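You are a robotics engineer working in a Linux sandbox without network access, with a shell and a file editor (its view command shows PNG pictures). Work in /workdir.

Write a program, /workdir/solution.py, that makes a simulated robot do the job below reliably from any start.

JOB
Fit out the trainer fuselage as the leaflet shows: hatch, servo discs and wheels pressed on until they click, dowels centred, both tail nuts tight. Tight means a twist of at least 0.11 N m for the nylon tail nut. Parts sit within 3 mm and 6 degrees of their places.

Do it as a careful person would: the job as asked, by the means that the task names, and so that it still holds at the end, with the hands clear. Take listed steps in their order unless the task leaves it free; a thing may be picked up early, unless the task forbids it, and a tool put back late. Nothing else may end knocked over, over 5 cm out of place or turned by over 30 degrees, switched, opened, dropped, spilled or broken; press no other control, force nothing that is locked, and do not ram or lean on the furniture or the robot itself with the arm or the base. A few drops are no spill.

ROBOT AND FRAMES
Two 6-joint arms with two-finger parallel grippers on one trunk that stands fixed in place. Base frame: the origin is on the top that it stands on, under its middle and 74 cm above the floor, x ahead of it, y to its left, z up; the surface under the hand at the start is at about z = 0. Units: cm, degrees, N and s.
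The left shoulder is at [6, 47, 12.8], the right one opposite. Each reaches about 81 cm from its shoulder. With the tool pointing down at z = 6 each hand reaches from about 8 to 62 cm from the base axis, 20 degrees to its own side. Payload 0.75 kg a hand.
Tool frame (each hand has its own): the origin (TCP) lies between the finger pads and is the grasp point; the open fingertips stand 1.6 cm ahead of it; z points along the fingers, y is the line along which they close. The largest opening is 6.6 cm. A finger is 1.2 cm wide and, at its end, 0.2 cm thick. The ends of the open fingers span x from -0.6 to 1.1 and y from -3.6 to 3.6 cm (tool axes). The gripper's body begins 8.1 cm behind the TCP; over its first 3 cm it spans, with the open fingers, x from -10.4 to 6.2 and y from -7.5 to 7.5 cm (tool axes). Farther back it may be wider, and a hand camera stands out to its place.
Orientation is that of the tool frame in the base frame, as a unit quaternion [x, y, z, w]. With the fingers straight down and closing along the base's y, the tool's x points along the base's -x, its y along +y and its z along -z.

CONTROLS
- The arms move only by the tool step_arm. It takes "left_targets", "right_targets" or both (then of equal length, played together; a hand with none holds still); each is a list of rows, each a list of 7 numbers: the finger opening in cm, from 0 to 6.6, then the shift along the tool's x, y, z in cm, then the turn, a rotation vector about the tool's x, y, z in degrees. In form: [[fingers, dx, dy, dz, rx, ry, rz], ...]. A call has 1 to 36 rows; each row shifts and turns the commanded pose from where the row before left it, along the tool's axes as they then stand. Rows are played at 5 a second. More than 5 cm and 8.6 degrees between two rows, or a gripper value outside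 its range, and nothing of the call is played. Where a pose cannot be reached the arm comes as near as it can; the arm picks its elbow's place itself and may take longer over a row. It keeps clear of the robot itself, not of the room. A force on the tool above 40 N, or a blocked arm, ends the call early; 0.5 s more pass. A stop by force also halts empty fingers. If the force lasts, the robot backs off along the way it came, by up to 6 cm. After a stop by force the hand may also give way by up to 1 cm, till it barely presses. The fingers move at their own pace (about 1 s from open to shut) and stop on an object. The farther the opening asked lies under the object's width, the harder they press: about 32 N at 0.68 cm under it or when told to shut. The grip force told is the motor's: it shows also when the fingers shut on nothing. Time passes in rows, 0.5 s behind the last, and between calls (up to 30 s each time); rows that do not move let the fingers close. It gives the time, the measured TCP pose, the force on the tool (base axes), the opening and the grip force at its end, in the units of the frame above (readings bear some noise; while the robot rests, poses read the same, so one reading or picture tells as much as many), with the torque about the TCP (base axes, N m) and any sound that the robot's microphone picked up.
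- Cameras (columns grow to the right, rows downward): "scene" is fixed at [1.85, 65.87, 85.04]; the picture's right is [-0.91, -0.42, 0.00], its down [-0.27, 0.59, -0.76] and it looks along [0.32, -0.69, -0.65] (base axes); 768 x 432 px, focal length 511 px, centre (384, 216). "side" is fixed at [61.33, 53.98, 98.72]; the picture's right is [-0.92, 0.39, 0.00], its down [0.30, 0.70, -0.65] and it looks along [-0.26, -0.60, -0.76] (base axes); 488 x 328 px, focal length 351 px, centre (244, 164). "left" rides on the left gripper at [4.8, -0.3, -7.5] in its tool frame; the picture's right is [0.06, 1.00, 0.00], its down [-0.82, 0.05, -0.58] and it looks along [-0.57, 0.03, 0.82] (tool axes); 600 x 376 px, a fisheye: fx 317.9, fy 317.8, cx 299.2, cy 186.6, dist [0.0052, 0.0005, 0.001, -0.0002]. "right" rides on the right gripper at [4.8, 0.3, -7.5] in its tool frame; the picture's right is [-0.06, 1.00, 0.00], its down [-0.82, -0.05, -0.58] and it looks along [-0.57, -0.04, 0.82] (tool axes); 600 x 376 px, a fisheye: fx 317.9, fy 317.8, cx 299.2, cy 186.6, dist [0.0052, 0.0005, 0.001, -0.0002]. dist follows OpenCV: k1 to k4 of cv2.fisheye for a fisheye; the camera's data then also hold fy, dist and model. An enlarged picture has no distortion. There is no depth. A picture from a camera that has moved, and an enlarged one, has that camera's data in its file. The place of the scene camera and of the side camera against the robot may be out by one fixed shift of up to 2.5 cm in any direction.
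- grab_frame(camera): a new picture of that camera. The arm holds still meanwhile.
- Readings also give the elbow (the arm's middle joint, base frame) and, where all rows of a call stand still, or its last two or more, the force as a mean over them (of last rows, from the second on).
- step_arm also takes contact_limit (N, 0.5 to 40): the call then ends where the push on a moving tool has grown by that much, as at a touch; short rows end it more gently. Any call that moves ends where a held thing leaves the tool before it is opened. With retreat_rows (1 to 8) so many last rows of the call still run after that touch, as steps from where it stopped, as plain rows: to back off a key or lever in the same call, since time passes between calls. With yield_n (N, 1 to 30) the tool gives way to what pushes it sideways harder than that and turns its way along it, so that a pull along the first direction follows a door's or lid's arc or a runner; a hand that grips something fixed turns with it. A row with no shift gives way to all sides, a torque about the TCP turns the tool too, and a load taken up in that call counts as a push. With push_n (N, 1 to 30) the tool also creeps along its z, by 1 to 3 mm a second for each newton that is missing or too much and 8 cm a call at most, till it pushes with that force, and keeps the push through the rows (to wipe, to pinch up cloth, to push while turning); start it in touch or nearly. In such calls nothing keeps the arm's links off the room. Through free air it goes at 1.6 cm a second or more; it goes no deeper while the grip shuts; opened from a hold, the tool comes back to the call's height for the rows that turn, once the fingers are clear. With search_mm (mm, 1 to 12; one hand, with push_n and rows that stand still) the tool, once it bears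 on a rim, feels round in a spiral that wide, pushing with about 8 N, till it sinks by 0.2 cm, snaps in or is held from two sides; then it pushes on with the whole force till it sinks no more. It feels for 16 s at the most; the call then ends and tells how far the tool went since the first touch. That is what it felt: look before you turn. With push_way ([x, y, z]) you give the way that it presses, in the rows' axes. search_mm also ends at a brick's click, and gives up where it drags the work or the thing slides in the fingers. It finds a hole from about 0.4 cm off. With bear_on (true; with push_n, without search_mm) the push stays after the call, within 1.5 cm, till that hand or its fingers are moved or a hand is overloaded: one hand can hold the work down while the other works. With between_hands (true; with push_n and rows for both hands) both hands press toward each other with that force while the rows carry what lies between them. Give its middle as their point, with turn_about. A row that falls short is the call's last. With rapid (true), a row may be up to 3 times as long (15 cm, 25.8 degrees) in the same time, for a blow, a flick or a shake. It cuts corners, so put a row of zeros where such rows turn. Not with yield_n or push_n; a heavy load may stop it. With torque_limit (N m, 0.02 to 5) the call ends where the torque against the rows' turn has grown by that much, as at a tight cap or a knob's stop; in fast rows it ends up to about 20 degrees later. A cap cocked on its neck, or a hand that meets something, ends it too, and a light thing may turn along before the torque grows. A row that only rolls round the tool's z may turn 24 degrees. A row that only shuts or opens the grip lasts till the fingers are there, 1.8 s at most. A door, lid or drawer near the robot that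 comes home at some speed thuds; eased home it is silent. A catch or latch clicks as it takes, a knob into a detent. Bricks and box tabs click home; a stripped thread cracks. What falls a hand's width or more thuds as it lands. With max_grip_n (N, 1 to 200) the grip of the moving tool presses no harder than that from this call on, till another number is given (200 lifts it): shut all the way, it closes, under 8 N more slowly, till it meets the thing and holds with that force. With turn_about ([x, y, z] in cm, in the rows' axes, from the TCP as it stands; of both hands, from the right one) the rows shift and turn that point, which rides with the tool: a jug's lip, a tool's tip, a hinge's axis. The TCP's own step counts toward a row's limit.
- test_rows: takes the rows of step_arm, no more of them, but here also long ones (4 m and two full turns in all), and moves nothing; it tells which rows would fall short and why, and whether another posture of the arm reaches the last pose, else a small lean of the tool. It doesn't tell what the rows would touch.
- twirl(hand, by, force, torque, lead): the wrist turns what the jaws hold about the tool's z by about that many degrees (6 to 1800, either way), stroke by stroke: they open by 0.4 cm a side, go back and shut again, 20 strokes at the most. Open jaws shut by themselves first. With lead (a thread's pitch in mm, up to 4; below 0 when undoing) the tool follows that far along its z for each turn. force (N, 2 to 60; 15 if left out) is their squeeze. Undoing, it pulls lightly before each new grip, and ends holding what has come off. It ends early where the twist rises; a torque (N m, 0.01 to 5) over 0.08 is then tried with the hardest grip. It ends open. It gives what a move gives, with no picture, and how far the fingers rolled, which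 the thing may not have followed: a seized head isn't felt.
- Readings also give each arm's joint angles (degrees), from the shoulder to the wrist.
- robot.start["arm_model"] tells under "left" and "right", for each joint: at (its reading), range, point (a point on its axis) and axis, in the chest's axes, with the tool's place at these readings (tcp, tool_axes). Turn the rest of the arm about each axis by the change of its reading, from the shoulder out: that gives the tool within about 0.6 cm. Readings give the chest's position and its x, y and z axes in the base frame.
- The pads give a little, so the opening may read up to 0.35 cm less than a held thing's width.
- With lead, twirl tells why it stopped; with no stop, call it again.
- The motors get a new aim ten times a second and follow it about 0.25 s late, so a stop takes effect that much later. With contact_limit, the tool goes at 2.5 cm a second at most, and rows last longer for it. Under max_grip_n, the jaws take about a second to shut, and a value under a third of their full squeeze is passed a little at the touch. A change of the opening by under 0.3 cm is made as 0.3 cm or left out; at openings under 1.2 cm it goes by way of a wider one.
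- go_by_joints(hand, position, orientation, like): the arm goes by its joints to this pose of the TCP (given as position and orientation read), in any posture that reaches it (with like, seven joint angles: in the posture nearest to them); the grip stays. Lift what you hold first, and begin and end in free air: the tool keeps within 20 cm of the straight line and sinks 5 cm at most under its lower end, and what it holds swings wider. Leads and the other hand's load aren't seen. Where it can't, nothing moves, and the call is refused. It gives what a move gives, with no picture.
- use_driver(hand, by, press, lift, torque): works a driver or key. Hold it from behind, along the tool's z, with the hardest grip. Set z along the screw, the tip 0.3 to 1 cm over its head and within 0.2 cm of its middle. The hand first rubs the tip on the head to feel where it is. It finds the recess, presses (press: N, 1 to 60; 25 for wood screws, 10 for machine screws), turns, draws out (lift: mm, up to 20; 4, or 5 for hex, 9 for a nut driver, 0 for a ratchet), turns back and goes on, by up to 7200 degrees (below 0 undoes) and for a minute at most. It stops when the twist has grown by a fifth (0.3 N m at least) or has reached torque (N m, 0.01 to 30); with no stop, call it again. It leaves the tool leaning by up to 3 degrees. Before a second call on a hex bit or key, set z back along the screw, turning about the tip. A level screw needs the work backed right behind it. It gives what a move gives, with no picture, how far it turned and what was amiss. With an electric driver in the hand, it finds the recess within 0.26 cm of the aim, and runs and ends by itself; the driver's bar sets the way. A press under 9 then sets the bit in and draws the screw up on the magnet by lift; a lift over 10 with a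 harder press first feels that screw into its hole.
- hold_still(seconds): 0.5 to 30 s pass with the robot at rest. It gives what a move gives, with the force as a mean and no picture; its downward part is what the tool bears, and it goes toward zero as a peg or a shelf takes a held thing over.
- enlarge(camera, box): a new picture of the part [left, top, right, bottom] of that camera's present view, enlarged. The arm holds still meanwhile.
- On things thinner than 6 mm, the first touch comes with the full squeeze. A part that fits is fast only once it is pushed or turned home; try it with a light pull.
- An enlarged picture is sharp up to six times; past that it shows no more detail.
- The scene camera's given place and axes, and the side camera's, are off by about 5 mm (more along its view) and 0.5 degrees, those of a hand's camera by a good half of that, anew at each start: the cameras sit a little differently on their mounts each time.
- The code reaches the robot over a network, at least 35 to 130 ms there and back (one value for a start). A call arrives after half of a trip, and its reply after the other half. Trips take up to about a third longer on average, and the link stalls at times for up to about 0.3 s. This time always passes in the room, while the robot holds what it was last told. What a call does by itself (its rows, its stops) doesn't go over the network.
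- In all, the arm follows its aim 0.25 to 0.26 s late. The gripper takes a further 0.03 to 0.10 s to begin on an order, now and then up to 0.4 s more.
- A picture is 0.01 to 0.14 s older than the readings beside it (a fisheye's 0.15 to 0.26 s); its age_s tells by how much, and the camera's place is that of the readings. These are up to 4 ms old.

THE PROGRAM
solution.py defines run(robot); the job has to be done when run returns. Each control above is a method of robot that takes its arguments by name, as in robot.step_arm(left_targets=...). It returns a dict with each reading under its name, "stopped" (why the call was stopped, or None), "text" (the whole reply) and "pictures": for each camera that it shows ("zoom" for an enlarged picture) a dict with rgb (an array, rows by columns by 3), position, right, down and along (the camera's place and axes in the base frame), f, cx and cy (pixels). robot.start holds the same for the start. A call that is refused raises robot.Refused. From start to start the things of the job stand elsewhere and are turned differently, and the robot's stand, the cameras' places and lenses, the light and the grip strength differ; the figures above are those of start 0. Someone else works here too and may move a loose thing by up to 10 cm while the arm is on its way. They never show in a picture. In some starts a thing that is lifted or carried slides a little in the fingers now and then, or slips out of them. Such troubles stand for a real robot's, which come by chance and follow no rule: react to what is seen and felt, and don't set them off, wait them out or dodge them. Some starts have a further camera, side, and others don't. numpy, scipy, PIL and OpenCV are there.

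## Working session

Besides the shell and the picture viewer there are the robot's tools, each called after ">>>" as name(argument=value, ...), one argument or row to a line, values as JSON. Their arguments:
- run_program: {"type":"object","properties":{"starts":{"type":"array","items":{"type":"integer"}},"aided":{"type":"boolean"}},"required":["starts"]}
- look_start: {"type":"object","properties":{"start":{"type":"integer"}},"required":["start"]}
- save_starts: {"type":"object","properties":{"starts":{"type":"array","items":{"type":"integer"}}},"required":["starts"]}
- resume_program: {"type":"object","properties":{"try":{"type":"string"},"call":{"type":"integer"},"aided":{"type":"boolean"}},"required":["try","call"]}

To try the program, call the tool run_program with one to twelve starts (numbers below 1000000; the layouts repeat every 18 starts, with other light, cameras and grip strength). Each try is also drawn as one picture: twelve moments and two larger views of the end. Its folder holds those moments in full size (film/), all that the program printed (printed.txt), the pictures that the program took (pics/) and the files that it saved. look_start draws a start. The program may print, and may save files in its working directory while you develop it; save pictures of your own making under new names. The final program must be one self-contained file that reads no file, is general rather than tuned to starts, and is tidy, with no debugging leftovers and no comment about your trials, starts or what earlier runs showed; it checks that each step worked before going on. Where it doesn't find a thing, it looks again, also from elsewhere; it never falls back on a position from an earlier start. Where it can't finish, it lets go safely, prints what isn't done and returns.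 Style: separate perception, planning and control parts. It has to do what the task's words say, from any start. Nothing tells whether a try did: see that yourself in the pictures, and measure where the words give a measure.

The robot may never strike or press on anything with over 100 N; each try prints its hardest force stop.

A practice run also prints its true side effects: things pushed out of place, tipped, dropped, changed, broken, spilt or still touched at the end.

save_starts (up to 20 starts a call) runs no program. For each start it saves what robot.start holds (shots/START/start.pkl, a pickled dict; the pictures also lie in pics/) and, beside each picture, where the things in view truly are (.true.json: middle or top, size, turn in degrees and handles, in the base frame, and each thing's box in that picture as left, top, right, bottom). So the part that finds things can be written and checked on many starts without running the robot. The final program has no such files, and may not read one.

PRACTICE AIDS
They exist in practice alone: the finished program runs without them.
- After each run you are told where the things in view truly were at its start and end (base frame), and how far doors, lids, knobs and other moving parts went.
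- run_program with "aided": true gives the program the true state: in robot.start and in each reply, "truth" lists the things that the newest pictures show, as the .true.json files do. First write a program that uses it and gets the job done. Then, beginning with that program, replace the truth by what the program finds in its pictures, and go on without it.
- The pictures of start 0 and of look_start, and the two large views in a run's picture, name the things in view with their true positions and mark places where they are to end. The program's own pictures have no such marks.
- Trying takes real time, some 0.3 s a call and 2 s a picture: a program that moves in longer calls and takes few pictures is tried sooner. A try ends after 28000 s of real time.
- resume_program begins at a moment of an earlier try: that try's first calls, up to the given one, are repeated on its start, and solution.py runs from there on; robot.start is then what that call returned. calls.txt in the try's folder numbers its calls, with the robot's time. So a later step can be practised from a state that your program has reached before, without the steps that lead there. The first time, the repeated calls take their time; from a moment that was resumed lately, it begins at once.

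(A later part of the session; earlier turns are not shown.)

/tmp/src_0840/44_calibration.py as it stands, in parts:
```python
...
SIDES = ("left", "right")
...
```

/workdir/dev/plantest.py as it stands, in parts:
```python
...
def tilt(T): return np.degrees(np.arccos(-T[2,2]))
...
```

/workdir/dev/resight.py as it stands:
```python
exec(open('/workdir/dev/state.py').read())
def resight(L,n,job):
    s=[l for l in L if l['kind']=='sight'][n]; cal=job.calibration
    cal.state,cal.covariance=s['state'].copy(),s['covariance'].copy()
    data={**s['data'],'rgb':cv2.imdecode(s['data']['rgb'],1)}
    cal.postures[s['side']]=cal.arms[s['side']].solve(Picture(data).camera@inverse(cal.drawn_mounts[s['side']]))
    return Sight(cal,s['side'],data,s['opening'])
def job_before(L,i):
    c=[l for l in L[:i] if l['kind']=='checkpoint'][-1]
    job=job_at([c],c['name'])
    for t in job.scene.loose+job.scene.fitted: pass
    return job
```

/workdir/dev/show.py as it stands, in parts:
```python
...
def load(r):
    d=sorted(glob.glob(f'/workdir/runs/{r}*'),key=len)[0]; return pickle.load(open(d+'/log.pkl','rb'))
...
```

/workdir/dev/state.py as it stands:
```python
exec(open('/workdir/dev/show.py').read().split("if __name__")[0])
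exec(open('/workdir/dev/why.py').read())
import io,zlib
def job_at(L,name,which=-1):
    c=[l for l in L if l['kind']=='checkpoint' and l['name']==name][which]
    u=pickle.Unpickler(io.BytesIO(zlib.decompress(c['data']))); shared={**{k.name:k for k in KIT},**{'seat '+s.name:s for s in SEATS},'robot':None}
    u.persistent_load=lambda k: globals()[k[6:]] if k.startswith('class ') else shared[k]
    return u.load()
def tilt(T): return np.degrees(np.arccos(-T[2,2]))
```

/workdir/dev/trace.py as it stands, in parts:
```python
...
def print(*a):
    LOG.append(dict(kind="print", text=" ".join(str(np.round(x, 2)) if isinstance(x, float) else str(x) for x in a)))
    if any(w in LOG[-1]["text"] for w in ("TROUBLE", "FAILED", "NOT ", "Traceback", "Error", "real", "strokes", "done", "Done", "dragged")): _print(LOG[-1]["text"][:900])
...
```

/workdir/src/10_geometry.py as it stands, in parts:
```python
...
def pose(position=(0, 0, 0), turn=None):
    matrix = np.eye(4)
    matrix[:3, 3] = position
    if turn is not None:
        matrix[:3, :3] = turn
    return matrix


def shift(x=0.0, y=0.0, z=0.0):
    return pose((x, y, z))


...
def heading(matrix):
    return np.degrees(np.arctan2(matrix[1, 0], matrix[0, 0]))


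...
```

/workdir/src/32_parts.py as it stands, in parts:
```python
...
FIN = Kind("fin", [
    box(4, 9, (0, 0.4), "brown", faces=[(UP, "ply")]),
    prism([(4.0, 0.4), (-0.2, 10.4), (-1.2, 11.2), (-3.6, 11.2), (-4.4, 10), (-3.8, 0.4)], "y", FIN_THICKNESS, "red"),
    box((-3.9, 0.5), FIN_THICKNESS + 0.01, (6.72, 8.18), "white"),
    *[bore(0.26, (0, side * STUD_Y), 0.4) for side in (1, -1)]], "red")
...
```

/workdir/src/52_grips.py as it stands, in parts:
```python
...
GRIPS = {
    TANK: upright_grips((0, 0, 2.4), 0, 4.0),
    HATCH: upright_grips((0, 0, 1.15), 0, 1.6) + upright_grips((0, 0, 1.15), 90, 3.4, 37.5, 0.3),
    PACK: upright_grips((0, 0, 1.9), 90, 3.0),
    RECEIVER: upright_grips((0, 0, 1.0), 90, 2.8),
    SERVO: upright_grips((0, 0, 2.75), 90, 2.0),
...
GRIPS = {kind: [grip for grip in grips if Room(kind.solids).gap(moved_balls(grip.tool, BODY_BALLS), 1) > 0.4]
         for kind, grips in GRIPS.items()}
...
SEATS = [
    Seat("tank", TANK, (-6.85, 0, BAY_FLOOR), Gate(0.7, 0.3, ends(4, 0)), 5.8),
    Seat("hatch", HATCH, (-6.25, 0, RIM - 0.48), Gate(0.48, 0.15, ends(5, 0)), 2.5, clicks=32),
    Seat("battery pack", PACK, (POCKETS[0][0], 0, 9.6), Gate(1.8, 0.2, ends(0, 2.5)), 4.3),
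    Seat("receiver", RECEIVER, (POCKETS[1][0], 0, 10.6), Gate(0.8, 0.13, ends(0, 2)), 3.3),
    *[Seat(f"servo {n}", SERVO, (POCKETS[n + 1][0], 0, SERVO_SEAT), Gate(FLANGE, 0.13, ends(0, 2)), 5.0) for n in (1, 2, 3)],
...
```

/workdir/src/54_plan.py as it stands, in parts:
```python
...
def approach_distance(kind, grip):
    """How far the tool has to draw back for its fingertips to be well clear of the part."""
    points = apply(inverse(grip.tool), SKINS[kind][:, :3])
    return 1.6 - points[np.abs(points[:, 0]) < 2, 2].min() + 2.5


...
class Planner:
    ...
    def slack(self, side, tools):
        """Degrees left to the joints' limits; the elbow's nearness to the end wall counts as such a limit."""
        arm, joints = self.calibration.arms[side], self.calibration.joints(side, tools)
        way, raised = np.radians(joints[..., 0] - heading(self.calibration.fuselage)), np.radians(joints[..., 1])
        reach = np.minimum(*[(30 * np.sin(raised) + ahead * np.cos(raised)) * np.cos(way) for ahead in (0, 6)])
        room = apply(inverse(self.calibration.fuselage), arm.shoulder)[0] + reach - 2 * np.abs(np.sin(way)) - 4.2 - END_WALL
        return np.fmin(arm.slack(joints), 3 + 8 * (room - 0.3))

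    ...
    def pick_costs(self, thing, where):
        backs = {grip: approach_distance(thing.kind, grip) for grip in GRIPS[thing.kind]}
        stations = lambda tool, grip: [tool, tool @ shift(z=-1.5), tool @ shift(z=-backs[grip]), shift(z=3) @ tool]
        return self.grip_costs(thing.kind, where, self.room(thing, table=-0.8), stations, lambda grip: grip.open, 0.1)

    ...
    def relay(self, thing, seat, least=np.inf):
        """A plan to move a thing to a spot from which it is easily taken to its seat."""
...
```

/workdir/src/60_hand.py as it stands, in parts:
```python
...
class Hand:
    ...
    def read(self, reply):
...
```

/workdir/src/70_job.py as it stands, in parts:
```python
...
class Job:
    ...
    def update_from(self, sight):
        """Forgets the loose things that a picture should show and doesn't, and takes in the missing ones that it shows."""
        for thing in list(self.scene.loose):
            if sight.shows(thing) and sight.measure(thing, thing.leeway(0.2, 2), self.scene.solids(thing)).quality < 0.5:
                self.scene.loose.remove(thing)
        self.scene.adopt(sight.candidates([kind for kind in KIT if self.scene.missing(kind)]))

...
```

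View /workdir/v/a.png

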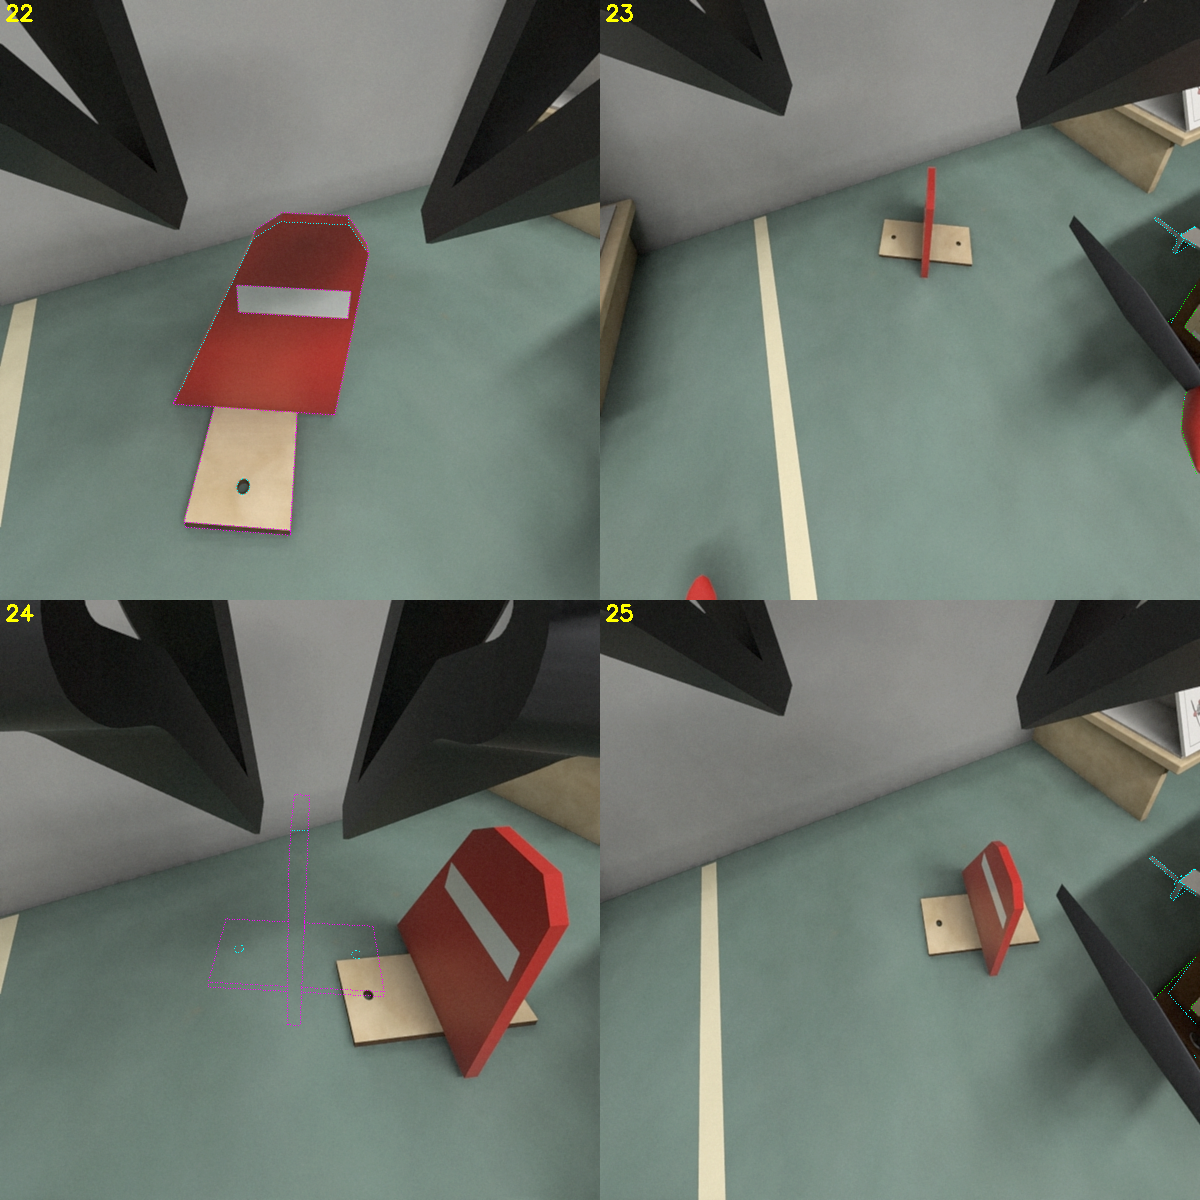

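```bash
cd /workdir; cat src/42_detect.py
```

```text
# ======================================================================================================
# PERCEPTION: noticing things by their colours
# ======================================================================================================
WORK_AREA = np.array([[END_WALL, BACK_WALL], [TAPE_LINE + 2, 46]])


def within(points, area):
    return np.all((points[..., :2] > area[0]) & (points[..., :2] < area[1]), axis=-1)


class Colouring:
    """How much each pixel looks like each colour of the kit, once the light is judged from the mat."""

    def __init__(self, picture, camera, hiding=()):
        """`camera` is the camera's pose over the table; what the solids `hiding` (in its frame) cover is left out."""
        self.picture, self.camera, self.palette, self.maps = picture, camera, tone(LOG_COLOURS), {}
        self.clear = np.ones(picture.rgb.shape[:2], np.uint8)
        for solid in hiding:
            if solid.points[:, 2].max() > 1:
                corners = picture.project(np.maximum(solid.points, [-np.inf, -np.inf, 1]))
                cv2.fillConvexPoly(self.clear, cv2.convexHull(corners.astype(np.int32)), 0)
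        tones = tone(np.log(cv2.GaussianBlur(picture.rgb.astype(np.float32), (0, 0), 1.0) + 20))
        coarse = tones[::6, ::6]
        spots = self.spot(np.stack(np.meshgrid(*[np.arange(0, n, 6) for n in picture.size]), axis=-1), 0)
        table = within(spots, WORK_AREA) & (self.clear[::6, ::6] > 0)
        mat = self.commonest(coarse[table] if table.sum() > 200 else coarse.reshape(-1, 3), self.palette[0])
        bare = np.exp(-0.5 * np.sum(((coarse - mat) / [0.3, 0.03, 0.04]) ** 2, axis=2))
        light = cv2.GaussianBlur(bare[..., None] * (coarse - mat), (0, 0), 9) / (cv2.GaussianBlur(bare, (0, 0), 9)[..., None] + 0.02)
        change = tones - cv2.resize((mat + light).astype(np.float32), tuple(picture.size))
        self.tones = change + self.palette[0].astype(np.float32)
        bright, green, blue = np.moveaxis(cv2.GaussianBlur(change, (0, 0), 1.0), -1, 0)
        misfit = (bright / np.where(bright > 0, 0.3, 0.9)) ** 2 + (green / 0.05) ** 2 + (blue / np.where(blue > 0, 0.08, 0.25)) ** 2
        self.ground = 1 / (1 + misfit ** 3)

    def spot(self, pixels, height):
        """Where the rays through these pixels come down to that height."""
        rays = self.picture.rays(pixels) @ self.camera[:3, :3].T
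        return self.camera[:3, 3] + rays * (height - self.camera[2, 3]) / np.minimum(rays[..., 2:], -1e-3)

    @staticmethod
    def commonest(tones, usual):
        trials, voters = tones[::1 + len(tones) // 200], tones[::1 + len(tones) // 1500]
        votes = np.exp(-0.5 * np.sum(((trials[:, None] - voters) / [0.15, 0.025, 0.03]) ** 2, axis=2)).sum(1)
        best = trials[np.argmax(votes * np.exp(-0.5 * np.sum(((trials - usual) / [0.6, 0.1, 0.25]) ** 2, axis=1)))]
        weights = np.exp(-0.5 * np.sum(((tones - best) / [0.2, 0.03, 0.04]) ** 2, axis=1))
        return weights @ tones / weights.sum()

    def likeness(self, colour):
        """From 0 to 1 for each pixel; the more a colour stands out from the mat, the more it may vary."""
        if colour not in self.maps:
            contrast = np.abs(self.palette[colour] - self.palette[0])
            spread = np.array([0.2, 0.05, 0.06]) + [0.25, 0.22, 0.22] * np.r_[contrast[0], [np.hypot(*contrast[1:])] * 2]
            misfit = ((self.tones - self.palette[colour]) / (spread * (2.2 if CHANGEABLE[colour] else 1))).astype(np.float32)
            self.maps[colour] = (1 - self.ground) / (1 + (np.einsum("ijk,ijk->ij", misfit, misfit) / 5) ** 3)
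        return self.maps[colour]


class Template:
    """The colours due at points of a thing, as seen from a place, and the points round it that lie off it."""

    def __init__(self, kind, eye, count=200):
        view = pose(eye, Rotation.align_vectors([kind.centre - eye], [UP])[0].as_matrix())
        corners = apply(inverse(view), kind.points)
        flat, distance = corners[:, :2] / corners[:, 2:], np.linalg.norm(kind.centre - eye)
        rim = 0.6 / distance
        low, high = flat.min(0) - 1.2 * rim, flat.max(0) + 1.2 * rim
        step = min(np.sqrt(np.prod(high - low)) / 24, 0.5 / distance)
        grid = np.stack(np.meshgrid(np.arange(low[0], high[0], step), np.arange(low[1], high[1], step)), axis=-1)
        rays = np.c_[grid.reshape(-1, 2), np.ones(grid[..., 0].size)]
        depth, paint, _ = cast(placed(kind.solids, inverse(view)), rays)
        hit = np.isfinite(depth)
        gap, nearest = ndimage.distance_transform_edt(~hit.reshape(grid.shape[:2]), return_indices=True)
        nearest = np.ravel_multi_index(nearest, gap.shape).ravel()
        groups = np.where(hit, paint + 1, 0)
        keep = np.nonzero((gap.ravel() * step <= rim * 1.01) & ~(hit & DULL[paint]))[0]
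        chance = np.bincount(groups[keep])[groups[keep]] ** -0.5
        keep = RANDOM.choice(keep, count, p=chance / chance.sum())
        self.points = apply(view, rays[keep] * depth[nearest[keep], None])
        self.colours, self.inside = paint[nearest[keep]], hit[keep]

    def scores(self, colouring, poses, least_seen=0.85):
        """From 0 to 1, for the thing at each of these poses over the table."""
        picture, views = colouring.picture, inverse(colouring.camera) @ poses
        pixels = picture.project(self.points @ views[:, :3, :3].transpose(0, 2, 1) + views[:, None, :3, 3])
        columns, rows = np.moveaxis(np.rint(pixels).clip(0, picture.size - 1).astype(int), -1, 0)
        seen = picture.contains(pixels) & (colouring.clear[rows, columns] > 0)
        likeness = np.empty(seen.shape)
        for colour in np.unique(self.colours):
            some = self.colours == colour
            likeness[:, some] = colouring.likeness(colour)[rows[:, some], columns[:, some]]
        inside, outside = seen & self.inside, seen & ~self.inside
        filled = np.sum(likeness * inside, axis=1) / (inside.sum(1) + 1)
        spilt = np.sum((0.6 * likeness + 0.4 - 0.4 * colouring.ground[rows, columns]) * outside, axis=1) / (outside.sum(1) + 1)
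        return filled * (1 - spilt) * np.minimum(1, seen.mean(1) / least_seen)


def on_table(places):
    """Poses from rows of x, y and heading."""
    poses = np.tile(np.eye(4), (len(places), 1, 1))
    poses[:, :3, :3] = Rotation.from_rotvec(np.radians(places[:, 2:]) * UP).as_matrix()
    poses[:, :2, 3] = places[:, :2]
    return poses


def climb(score, place, spread):
    """A random search for the best x, y and heading near a place, in steps along the thing's own axes."""
    for shrink in (1, 1, 0.7, 0.5, 0.35, 0.2):
        steps = RANDOM.normal(size=(50, 3)) * (RANDOM.random((50, 3)) < 0.6) * spread * shrink
        places = np.vstack([place, place + apply(spin("z", place[2]), steps)])
        values = score(places)
        place = places[values.argmax()]
    return values.max(), place


def blobs(colouring, colour, area):
    """Pixels where about that many square pixels of a colour lie together."""
    likeness = colouring.likeness(colour) * colouring.clear
    _, _, stats, centres = cv2.connectedComponentsWithStats((likeness > 0.5).astype(np.uint8))
    misfit = np.abs(np.log(stats[1:, cv2.CC_STAT_AREA] / area))
    found = [centres[1 + i] for i in np.argsort(misfit)[:10] if misfit[i] < 1.5]
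    small, width = cv2.resize(likeness, None, fx=0.25, fy=0.25, interpolation=cv2.INTER_AREA), np.sqrt(area) / 12
    peaks = cv2.GaussianBlur(small, (0, 0), width) - cv2.GaussianBlur(small, (0, 0), 2.5 * width)
    rows, columns = np.nonzero((peaks == ndimage.maximum_filter(peaks, 2 * int(2 * width) + 1)) & (peaks > 0.15))
    for index in np.argsort(-peaks[rows, columns])[:5]:
        pixel = np.array([columns[index], rows[index]]) * 4 + 1.5
        if all(np.linalg.norm(pixel - other) > 0.5 * np.sqrt(area) for other in found):
            found.append(pixel)
    return found


def notice(kind, rest, colouring):
    """Scores and poses of what looks like this kind, lying on the table in that way."""
    camera, eye, found = colouring.camera, colouring.camera[:3, 3], []
    height = apply(rest, kind.centre)[2]
    area = kind.marked_area * (colouring.picture.f * camera[2, 2] / (eye[2] - height)) ** 2
    for pixel in blobs(colouring, kind.mark, area):
        spot = colouring.spot(pixel, height)
        if not within(spot, WORK_AREA):
            continue
        trials = []
        for turn in np.arange(0, kind.period or 1, 20 if kind.radius < 5 else 12) - kind.period / 2:
            start = shift(*spot[:2]) @ spin("z", turn) @ rest
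            template = Template(kind, apply(inverse(start), eye))
            score = lambda places, template=template: template.scores(colouring, on_table(places) @ rest)
            marks = apply(start, template.points[template.inside & (template.colours == kind.mark)])
            if len(marks):
                marks = np.vstack([marks.mean(0), marks[:24]])
                moves = colouring.spot(pixel, marks[:, 2:]) - marks
                places = np.c_[spot[:2] + moves[:, :2], np.full(len(marks), turn)]
                values = score(places)
                trials.append((values.max(), score, places[values.argmax()]))
        spread = np.r_[0.2 + 0.07 * np.ptp(apply(rest, kind.points), axis=0)[:2], 6]
        best = [climb(score, place, spread) for value, score, place in sorted(trials, key=lambda t: -t[0])[:4] if value > 0.15]
        found += [(value, shift(x, y) @ spin("z", wrap(turn, kind.period or 1)) @ rest) for value, (x, y, turn) in best if value > 0.35]
    return sorted(found, key=lambda f: -f[0])


def notice_fuselage(colouring, reach, hiding=()):
    """The pose of what looks most like the fuselage, or like a good part of it, within an x, y and heading."""
    ticks = [np.arange(-size, size + 0.1, step) for size, step in zip(reach, (1.5, 1.5, 4))]
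    places, view = np.array(list(itertools.product(*ticks))), inverse(colouring.camera)
    template = Template(FUSELAGE, FUSELAGE.centre + 100 * unit(colouring.camera[:3, 3] - FUSELAGE.centre), 600)
    score = lambda some: template.scores(colouring, on_table(some), 0.25)
    values = np.concatenate([score(some) for some in np.array_split(places, 1 + len(places) // 300)])
    found = []
    for _ in range(5):
        start = places[values.argmax()]
        values[np.linalg.norm(places[:, :2] - start[:2], axis=1) < 3.1] = 0
        value, place = climb(score, start, np.array([0.8, 0.8, 1.5]))
        where = on_table(place[None])[0]
        leeway = doubt(0.4, 2) + doubt([1, 1, 0.5], [0, 0, 2], view @ where @ pose(FUSELAGE.centre))
        found.append((value * fit([colouring.picture], FUSELAGE.solids, view @ where, leeway, hiding).quality, where))
    return max(found, key=lambda f: f[0])[1]
```

```bash
cd /workdir; cat > /tmp/a.py <<'E'
exec(open('/workdir/dev/resight.py').read())
L=load('030_start0'); job=job_at(L,'fin'); pl=job.planner
job.scene.loose=[t for t in job.scene.loose if t.kind is not FIN]
s=resight(L,25,job); job.update_from(s)
t=[t for t in job.scene.loose if t.kind is FIN][0]; print(t.pose[:3,3],heading(t.pose))
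c=pl.pick_costs(t,t.pose)
for side in SIDES: print(side,[(n,round(float(v),1)) for n,v in enumerate(c[side][0]) if v<99])
room=pl.room(t,table=-.8)
for n,g in enumerate(GRIPS[FIN]):
    T=t.pose@g.tool; sl=pl.slack('left',T)
    if sl>3: print(n,round(tilt(T)),round(float(sl)),round(float(pl.slack('left',T@shift(z=-approach_distance(FIN,g))))),round(float(pl.slack('left',shift(z=3)@T))),why(room,T,g.open))
t0=time.time(); p=pl.relay(t,SEATS[13]); print(p and p.cost,time.time()-t0)
E
python /tmp/a.py
```

```text
[  5.84 -15.25   0.02] -110.84779964694592
left []
right []
11 22 11 19 4 (np.float64(-0.18370872200549798), 'finger', 'black', array([ 6.,  0., 10.]))
12 30 22 37 23 (np.float64(-0.26424958501350204), 'rail', 'black', array([ 6.,  0., 10.]))
13 37 26 30 28 (np.float64(-0.32213295239848083), 'rail', 'black', array([ 6.,  0., 10.]))
14 45 15 17 18 (np.float64(-0.4554883597721468), 'finger', 'black', array([ 6.,  0., 10.]))
15 52 7 9 9 (np.float64(-0.33522243896433324), 'wrist', 'red', array([ 7.,  0., 10.]))
16 60 6 8 6 (np.float64(-0.8313628324662492), 'wrist', 'red', array([ 7.,  0., 10.]))
17 60 6 5 6 (np.float64(-0.7810488448568722), 'wrist', 'red', array([ 7.,  0., 10.]))
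18 52 6 8 9 (np.float64(-0.48193303343186145), 'wrist', 'red', array([ 7.,  0., 10.]))
19 45 14 16 17 (np.float64(-0.33242440647351046), 'rail', 'black', array([ 6.,  0., 10.]))
20 37 25 28 24 (np.float64(-0.30664832830993366), 'finger', 'black', array([ 6.,  0., 10.]))
21 30 19 20 18 (np.float64(-0.2507905145098013), 'rail', 'black', array([ 6.,  0., 10.]))
22 22 15 15 10 (np.float64(-0.24356681934606222), 'finger', 'black', array([ 6.,  0., 10.]))
45 22 15 18 7 (np.float64(-0.3644059816617313), 'finger', 'black', array([ 6.,  0., 10.]))
46 30 27 36 27 (np.float64(-0.21519904750409619), 'finger', 'black', array([ 6.,  0., 10.]))
47 37 29 32 33 (np.float64(-0.18385455019757793), 'finger', 'black', array([ 6.,  0., 10.]))
48 45 18 19 22 (np.float64(-0.24988718348863742), 'finger', 'black', array([ 6.,  0., 10.]))
49 52 9 10 12 (np.float64(-0.4406147249809736), 'finger', 'black', array([ 6.,  0., 10.]))
50 60 6 8 7 (np.float64(-0.48328858217527476), 'finger', 'black', array([ 6.,  0., 10.]))
51 60 6 9 7 (np.float64(-0.5906694664380756), 'finger', 'black', array([ 6.,  0., 10.]))
52 52 8 10 11 (np.float64(-0.48510075027706656), 'finger', 'black', array([ 6.,  0., 10.]))
53 45 17 19 20 (np.float64(-0.31456605994611064), 'finger', 'black', array([ 6.,  0., 10.]))
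54 37 26 26 23 (np.float64(-0.028166771234718918), 'finger', 'black', array([ 6.,  0., 10.]))
55 30 19 19 18 (np.float64(-0.24961822724488372), 'finger', 'black', array([ 6.,  0., 10.]))
56 22 15 15 13 (np.float64(-0.25918401082627696), 'finger', 'black', array([ 6.,  0., 10.]))
None 3.6888437271118164
```

```bash
cd /workdir; grep -H "TROUBLE it is not where it was at\|slipped" runs/*/printed.txt | sed 's#runs/##; s#/printed.txt##' | cut -c1-110 | awk '{k=$1" "$2; if(!(k in s)){s[k]=1; print}}' | tail -50; python dev/show.py 030_start1 p 26 27 28 29
```

```text
024_start6:tailplane TROUBLE it slipped out of the fingers
025_start10:servo disc 3 TROUBLE it is not where it was at [-34.11   9.02   0.45] from [-34.11   9.02   0.45]
025_start10:front dowel TROUBLE it is not where it was at [  4.66 -16.45   1.84] from [  4.66 -16.45   1.84]
025_start11:front dowel TROUBLE it slipped out of the fingers at [-13.38   2.66  14.38] from [-13.49   2.69  1
025_start11:rear dowel TROUBLE it slipped out of the fingers at [-37.04   1.56  13.12] from [-19.27  15.75   1
025_start12:TROUBLE in putting back it slipped out of the fingers
025_start13:fin TROUBLE it is not where it was at [-27.21  31.52   5.64] from [-27.21  31.52   5.64]
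025_start17:fin TROUBLE it is not where it was at [  9.11 -13.81   5.62] from [  9.11 -13.81   5.62]
025_start5:tank TROUBLE it is not where it was at [15.61 10.55  1.76] from [15.61 10.55  1.76]
025_start5:TROUBLE in putting back it slipped out of the fingers
025_start7:tank TROUBLE it is not where it was at [15.8   6.79  1.78] from [15.8   6.79  1.78]
025_start7:servo 2 TROUBLE it slipped out of the fingers at [-35.73  15.35  11.41] from [-39.58  21.16   2.07]
025_start7:servo 3 TROUBLE it is not where it was at [-39.26  18.6    2.01] from [-39.26  18.6    2.01]
025_start8:hatch TROUBLE it is not where it was at [-2.23 11.16  1.08] from [-2.23 11.16  1.08]
025_start8:front dowel TROUBLE it is not where it was at [-13.21   1.39  11.83] from [-13.21   1.39  11.83]
025_start8:right wheel TROUBLE it is not where it was at [24.58 15.03  3.08] from [24.58 15.03  3.08]
026_start12:rear dowel TROUBLE it is not where it was at [-13.02  12.1    1.87] from [-13.02  12.1    1.87]
026_start14:left wheel TROUBLE it is not where it was at [-9.57 -9.64  3.57] from [-9.57 -9.64  3.57]
026_start4:front dowel TROUBLE it is not where it was at [-13.42   0.28  12.08] from [-13.42   0.28  12.08]
027_start10:front dowel TROUBLE it is not where it was at [-11.97  15.31   1.85] from [-11.97  15.31   1.85]
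027_start15:left wheel TROUBLE it is not where it was at [-8.26 11.4   3.03] from [-8.26 11.4   3.03]
030_start0:fin TROUBLE it slipped out of the fingers at [ 15.08 -17.48   7.82] from [ 14.78 -17.33   5.82]
030_start1:fin TROUBLE it is not where it was at [ 10.05 -17.95   5.54] from [ 10.05 -17.95   5.54]
```

View /workdir/v/a.png

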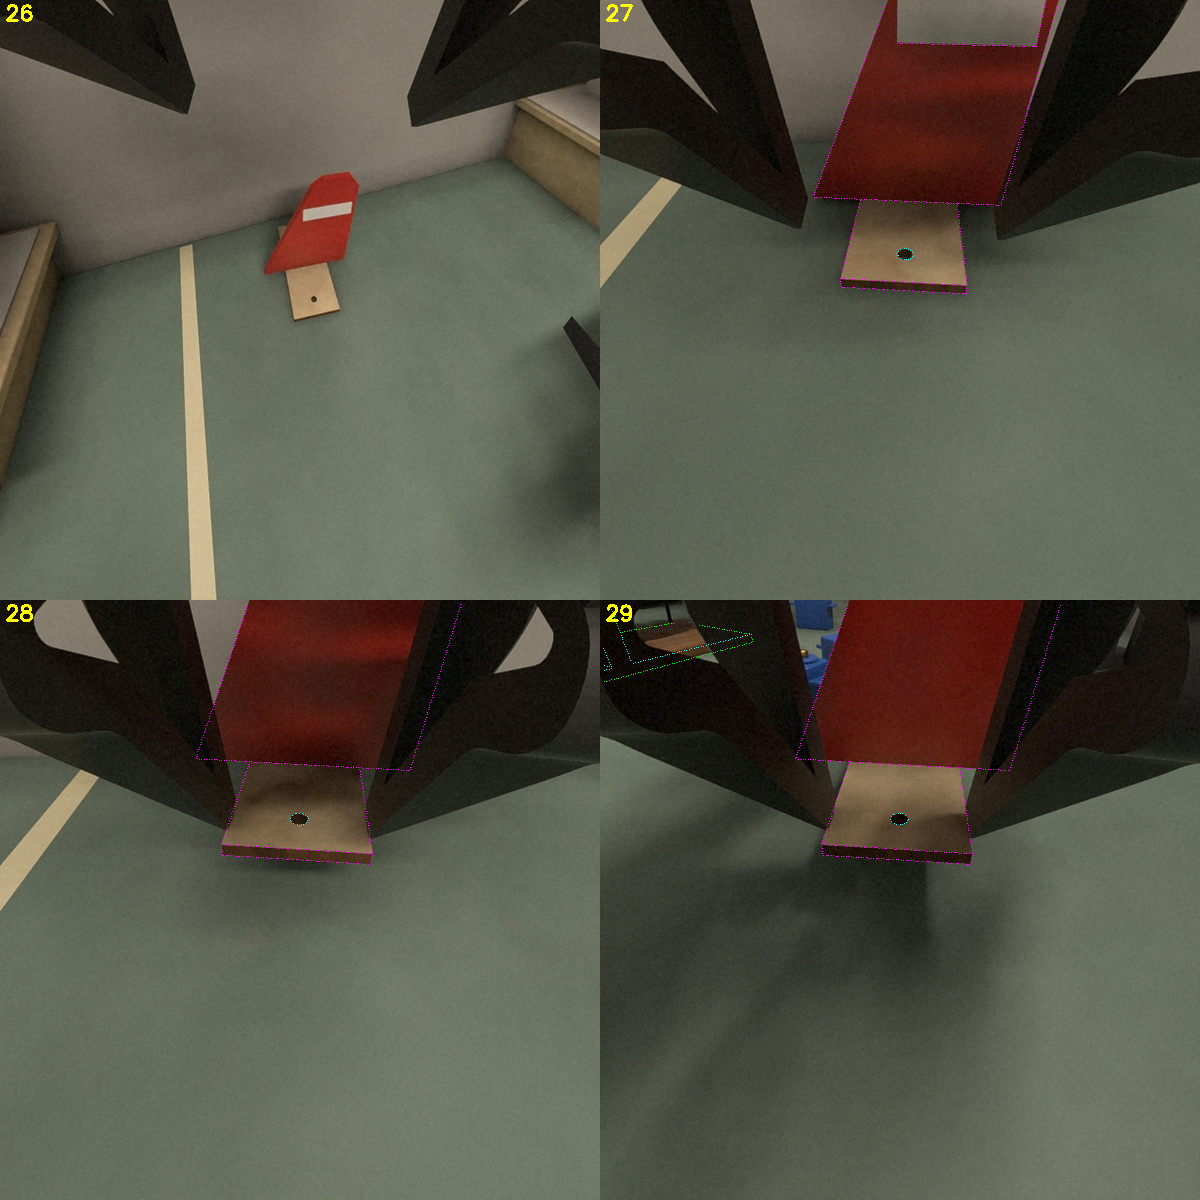

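```bash
cd /workdir && wc -l src/*.py && cat src/52_grips.py
```

```text
   111 src/10_geometry.py
    58 src/15_arm.py
   108 src/20_solids.py
    68 src/30_shapes.py
    83 src/32_parts.py
   208 src/40_fit.py
   175 src/42_detect.py
    95 src/44_calibration.py
   157 src/46_scene.py
    69 src/50_room.py
   162 src/52_grips.py
   289 src/54_plan.py
   190 src/60_hand.py
   229 src/65_insert.py
   346 src/70_job.py
  2348 total


# ======================================================================================================
# PLANNING: how parts are held and where they go
# ======================================================================================================
MAX_OPENING, NUT_OPENING = 6.6, 2.7


class Grip:
    """A pose of the tool in a part's frame. The fingertips go `depth` past the point; they close along the part's y
    turned by `yaw`, and the tool is tilted about that line. `cost` tells how much less sure the hold is."""

    def __init__(self, point, yaw, tilt, width, depth=0.0, cost=0.0, aside=0.3):
        self.tool = pose(point) @ spin("z", yaw) @ spin("y", 180 - tilt) @ shift(-aside, 0, depth - 1.6)
        self.width, self.cost = width, cost + (tilt / 45) ** 2
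        self.open, self.loose = min(MAX_OPENING, width + 1.6), min(MAX_OPENING, max(width + 0.7, 1.3))

    def squared(self, hold):
        """The pads square a part up as they shut: it stays off its due pose only along them and about the line between them."""
        twist = pose_twist(inverse(PADS) @ hold @ self.tool @ PADS) * [1, 0, 1, 0, 1, 0]
        return PADS @ twist_pose(twist) @ inverse(PADS) @ inverse(self.tool)


def upright_grips(point, yaw, width, steepest=45, cost=0.0):
    """Grips from above, either way round, with the lowest corner of the fingertips at the point's height."""
    return [Grip(point + 0.5 * abs(np.sin(np.radians(tilt))) * UP, yaw + turn, tilt, width, cost=cost)
            for turn in (0, 180) for tilt in np.arange(-steepest, steepest + 1, 7.5)]


def tailplane_grips():
    """Across the chord, near either tip."""
    return [Grip((x, side * y, 0.3), yaw, tilt, width, depth, cost + 0.75 - depth)
            for x, y, width, cost in ((-0.62, 9.5, 5.95, 0), (-0.75, 11, 5.7, 0.5)) for side in (1, -1) for yaw in (90, 270)
            for tilt in (-30, -15, 0, 15, 30) for depth in (0.75, 0.15)]


def fin_grips():
    """By its faces, low or high; or, with less of a hold, by its edges near the top or by an end of its foot."""
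    return (upright_grips((-0.5, 0, 4.0), 0, FIN_THICKNESS, 60) + upright_grips((-1.8, 0, 7.5), 0, FIN_THICKNESS, 60, 0.5)
            + upright_grips((-1.9, 0, 8.4), 90, 4.9, 52.5, 5)
            + [Grip((0, side * 3.3, 0.3), 90 + turn, side * way * tilt, 4.0, 0, 6)
               for side in (1, -1) for turn, way in ((0, -1), (180, 1)) for tilt in (22.5, 30, 37.5, 45, 52.5)])


def nut_grip(tilt):
    """The lowest corner of the fingertips stays just above the nut's foot, and passes it the more the tool leans."""
    sine, cosine = np.sin(np.radians(tilt)), np.cos(np.radians(tilt))
    return Grip((0.5 * sine * abs(sine), 0, 0.75), 0, tilt, 1.8, (0.52 - 0.5 * abs(sine)) / cosine)


GRIPS = {
    TANK: upright_grips((0, 0, 2.4), 0, 4.0),
    HATCH: upright_grips((0, 0, 1.15), 0, 1.6) + upright_grips((0, 0, 1.15), 90, 3.4, 37.5, 0.3),
    PACK: upright_grips((0, 0, 1.9), 90, 3.0),
    RECEIVER: upright_grips((0, 0, 1.0), 90, 2.8),
    SERVO: upright_grips((0, 0, 2.75), 90, 2.0),
    DISC: upright_grips((0, 0, 0.15), 0, 2.4, 30),
    DOWEL: [Grip((0, 5.2, 0), 270, tilt, 0.6, 0.5) for tilt in range(0, 61, 10)],
    TAILPLANE: tailplane_grips(),
    FIN: fin_grips(),
    NUT: [nut_grip(tilt) for tilt in range(-60, 61, 5)],
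    WHEEL: [Grip((0, 0, 0), 90, tilt, 2 * WHEEL_RADIUS, 0.2) for tilt in (-16, -8, *range(0, 13, 2), 16)]
    + [Grip((0, 0, 0), 0, 0, 2 * WHEEL_HALF_WIDTH, -0.5)],
}
GRIPS = {kind: [grip for grip in grips if Room(kind.solids).gap(moved_balls(grip.tool, BODY_BALLS), 1) > 0.4]
         for kind, grips in GRIPS.items()}
POKES = [grip for yaw in range(0, 180, 15) for z, cost in ((-0.25, 0), (0.15, 1)) for grip in upright_grips((0, 0, z), yaw, 0, 45, cost)]


def likenesses(kind):
    """The turns of a round part after which it is as it was."""
    if kind in (DOWEL, WHEEL):
        return np.array([spin("z", flip) @ spin("y", roll) for flip in (0, 180) for roll in range(-72, 73, 3 if kind is WHEEL else 72)])
    return np.array([spin("z", turn) for turn in range(0, 360, 360 if kind.period else 15)])


class Gate:
    """A narrow place that a part enters when it is `before` short of its seat. It finds its way in if its `points`
    come within `capture` of their places; with a `pivot` it can only be swung about that."""

    def __init__(self, before, capture, points=((0, 0, 0),), pivot=None):
        self.before, self.capture, self.points, self.pivot = before, capture, np.array(points, float), pivot


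class Seat:
    """A part's place. It is in the open from `clear` before it, goes in along `way` through a gate and perhaps a
    `second` one, and may have to be pressed, with up to `clicks` newtons, till it clicks. It is let go `short` of its place."""

    def __init__(self, name, kind, position, gate, clear, way=-UP, clicks=0, short=0.0, second=None):
        self.name, self.kind, self.pose, self.way = name, kind, pose(position), np.array(way, float)
        self.gate, self.second, self.depth, self.clear, self.clicks, self.short = gate, second, gate.before, clear, clicks, short

    @classmethod
    def spot(cls, kind, where):
        """A place to put a part down for a while."""
        seat = cls("spot", kind, (0, 0, 0), Gate(0, 0.4), 2.5)
        seat.pose = where
        return seat

    def before(self, distance):
        return pose(-distance * self.way)

    def shortfall(self, where):
        """How far a part at this pose has yet to go along the way, and how far it is off to the side."""
        apart = apply(self.pose, self.kind.centre) - apply(where, self.kind.centre)
        return apart @ self.way, np.linalg.norm(np.cross(apart, self.way))

    def holds(self, where):
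        """Whether a part at this pose is at least partly in."""
        short, aside = self.shortfall(where)
        return -1 - self.depth < short < self.depth - 0.2 and aside < 0.35


def ends(x, y):
    return (x, y, 0), (-x, -y, 0)


SERVO_SEAT, DOWEL_TIP = TRAY - FLANGE, [(0, -DOWEL_HALF_LENGTH, 0)]
SEATS = [
    Seat("tank", TANK, (-6.85, 0, BAY_FLOOR), Gate(0.7, 0.3, ends(4, 0)), 5.8),
    Seat("hatch", HATCH, (-6.25, 0, RIM - 0.48), Gate(0.48, 0.15, ends(5, 0)), 2.5, clicks=32),
    Seat("battery pack", PACK, (POCKETS[0][0], 0, 9.6), Gate(1.8, 0.2, ends(0, 2.5)), 4.3),
    Seat("receiver", RECEIVER, (POCKETS[1][0], 0, 10.6), Gate(0.8, 0.13, ends(0, 2)), 3.3),
    *[Seat(f"servo {n}", SERVO, (POCKETS[n + 1][0], 0, SERVO_SEAT), Gate(FLANGE, 0.13, ends(0, 2)), 5.0) for n in (1, 2, 3)],
    *[Seat(f"servo disc {n}", DISC, (POCKETS[n + 1][0], SHAFT_Y, SERVO_SEAT + 3.8), Gate(0.4, 0.1), 2.0, clicks=29)
      for n in (1, 2, 3)],
    *[Seat(f"{name} dowel", DOWEL, (x, 0, DOWEL_HEIGHT), Gate(DOWEL_HALF_LENGTH + 4, 0.11, DOWEL_TIP), 11.5, (0, -1, 0),
           second=Gate(DOWEL_HALF_LENGTH - 3.6, 0.11, DOWEL_TIP, (0, 1.6, 0))) for name, x in zip(("front", "rear"), DOWEL_HOLES)],
    Seat("tailplane", TAILPLANE, (STUD_X, 0, TAIL_SEAT), Gate(STUD_TOP - TAIL_SEAT, 0.13, ends(0, STUD_Y)), 3.8),
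    Seat("fin", FIN, (STUD_X, 0, TAIL_SEAT + 0.6), Gate(STUD_TOP - TAIL_SEAT - 0.6, 0.13, ends(0, STUD_Y)), 3.2),
    *[Seat(f"{name} tail nut", NUT, (STUD_X, side * STUD_Y, TAIL_SEAT + 1), Gate(STUD_TOP - TAIL_SEAT - 1, 0.11), 2.8, short=0.35)
      for name, side in zip(SIDES, (1, -1))],
    *[Seat(f"{name} wheel", WHEEL, (AXLE_X, side * (COLLAR_Y + WHEEL_HALF_WIDTH), AXLE_Z),
           Gate(AXLE_END - COLLAR_Y, 0.13, [(0, -side * WHEEL_HALF_WIDTH, 0)]), 2.5, (0, -side, 0), clicks=32)
      for name, side in (("right", -1), ("left", 1))],
]
AXLES = [seat for seat in SEATS if seat.kind is WHEEL]


class Aims:
    """Small offsets at which a gate may truly lie; each try that fails makes those near it less likely."""

    def __init__(self, seat, gate, count=300):
        self.way, self.gate, entry = seat.way, gate, seat.before(gate.before) @ seat.pose
        self.points, across = apply(entry, gate.points), 1 - np.abs(seat.way)
        if gate.pivot is None:
            centre, spread = self.points.mean(0), np.r_[0.11 * across, np.radians(0.9) * seat.way * (len(self.points) > 1)]
        else:
            centre, spread = apply(entry, gate.pivot), np.radians(1.2) * np.eye(6)[5]
        twists = np.vstack([np.zeros(6), RANDOM.normal(size=(count, 6)) * spread])
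        self.offsets = [pose(centre) @ twist_pose(twist) @ pose(-centre) for twist in twists]
        self.places, self.chances = np.array([apply(offset, self.points) for offset in self.offsets]), np.ones(count + 1)

    def reach(self, places):
        apart = np.linalg.norm(np.cross(self.places - places[..., None, :, :], self.way), axis=-1).max(-1)
        return 1 / (1 + (apart / self.gate.capture) ** 4)

    def best(self):
        return self.offsets[np.argmax(self.reach(self.places) @ self.chances) if self.chances.min() < 1 else 0]

    def rule_out(self, offset):
        self.chances *= 1 - 0.85 * self.reach(apply(offset, self.points))
```

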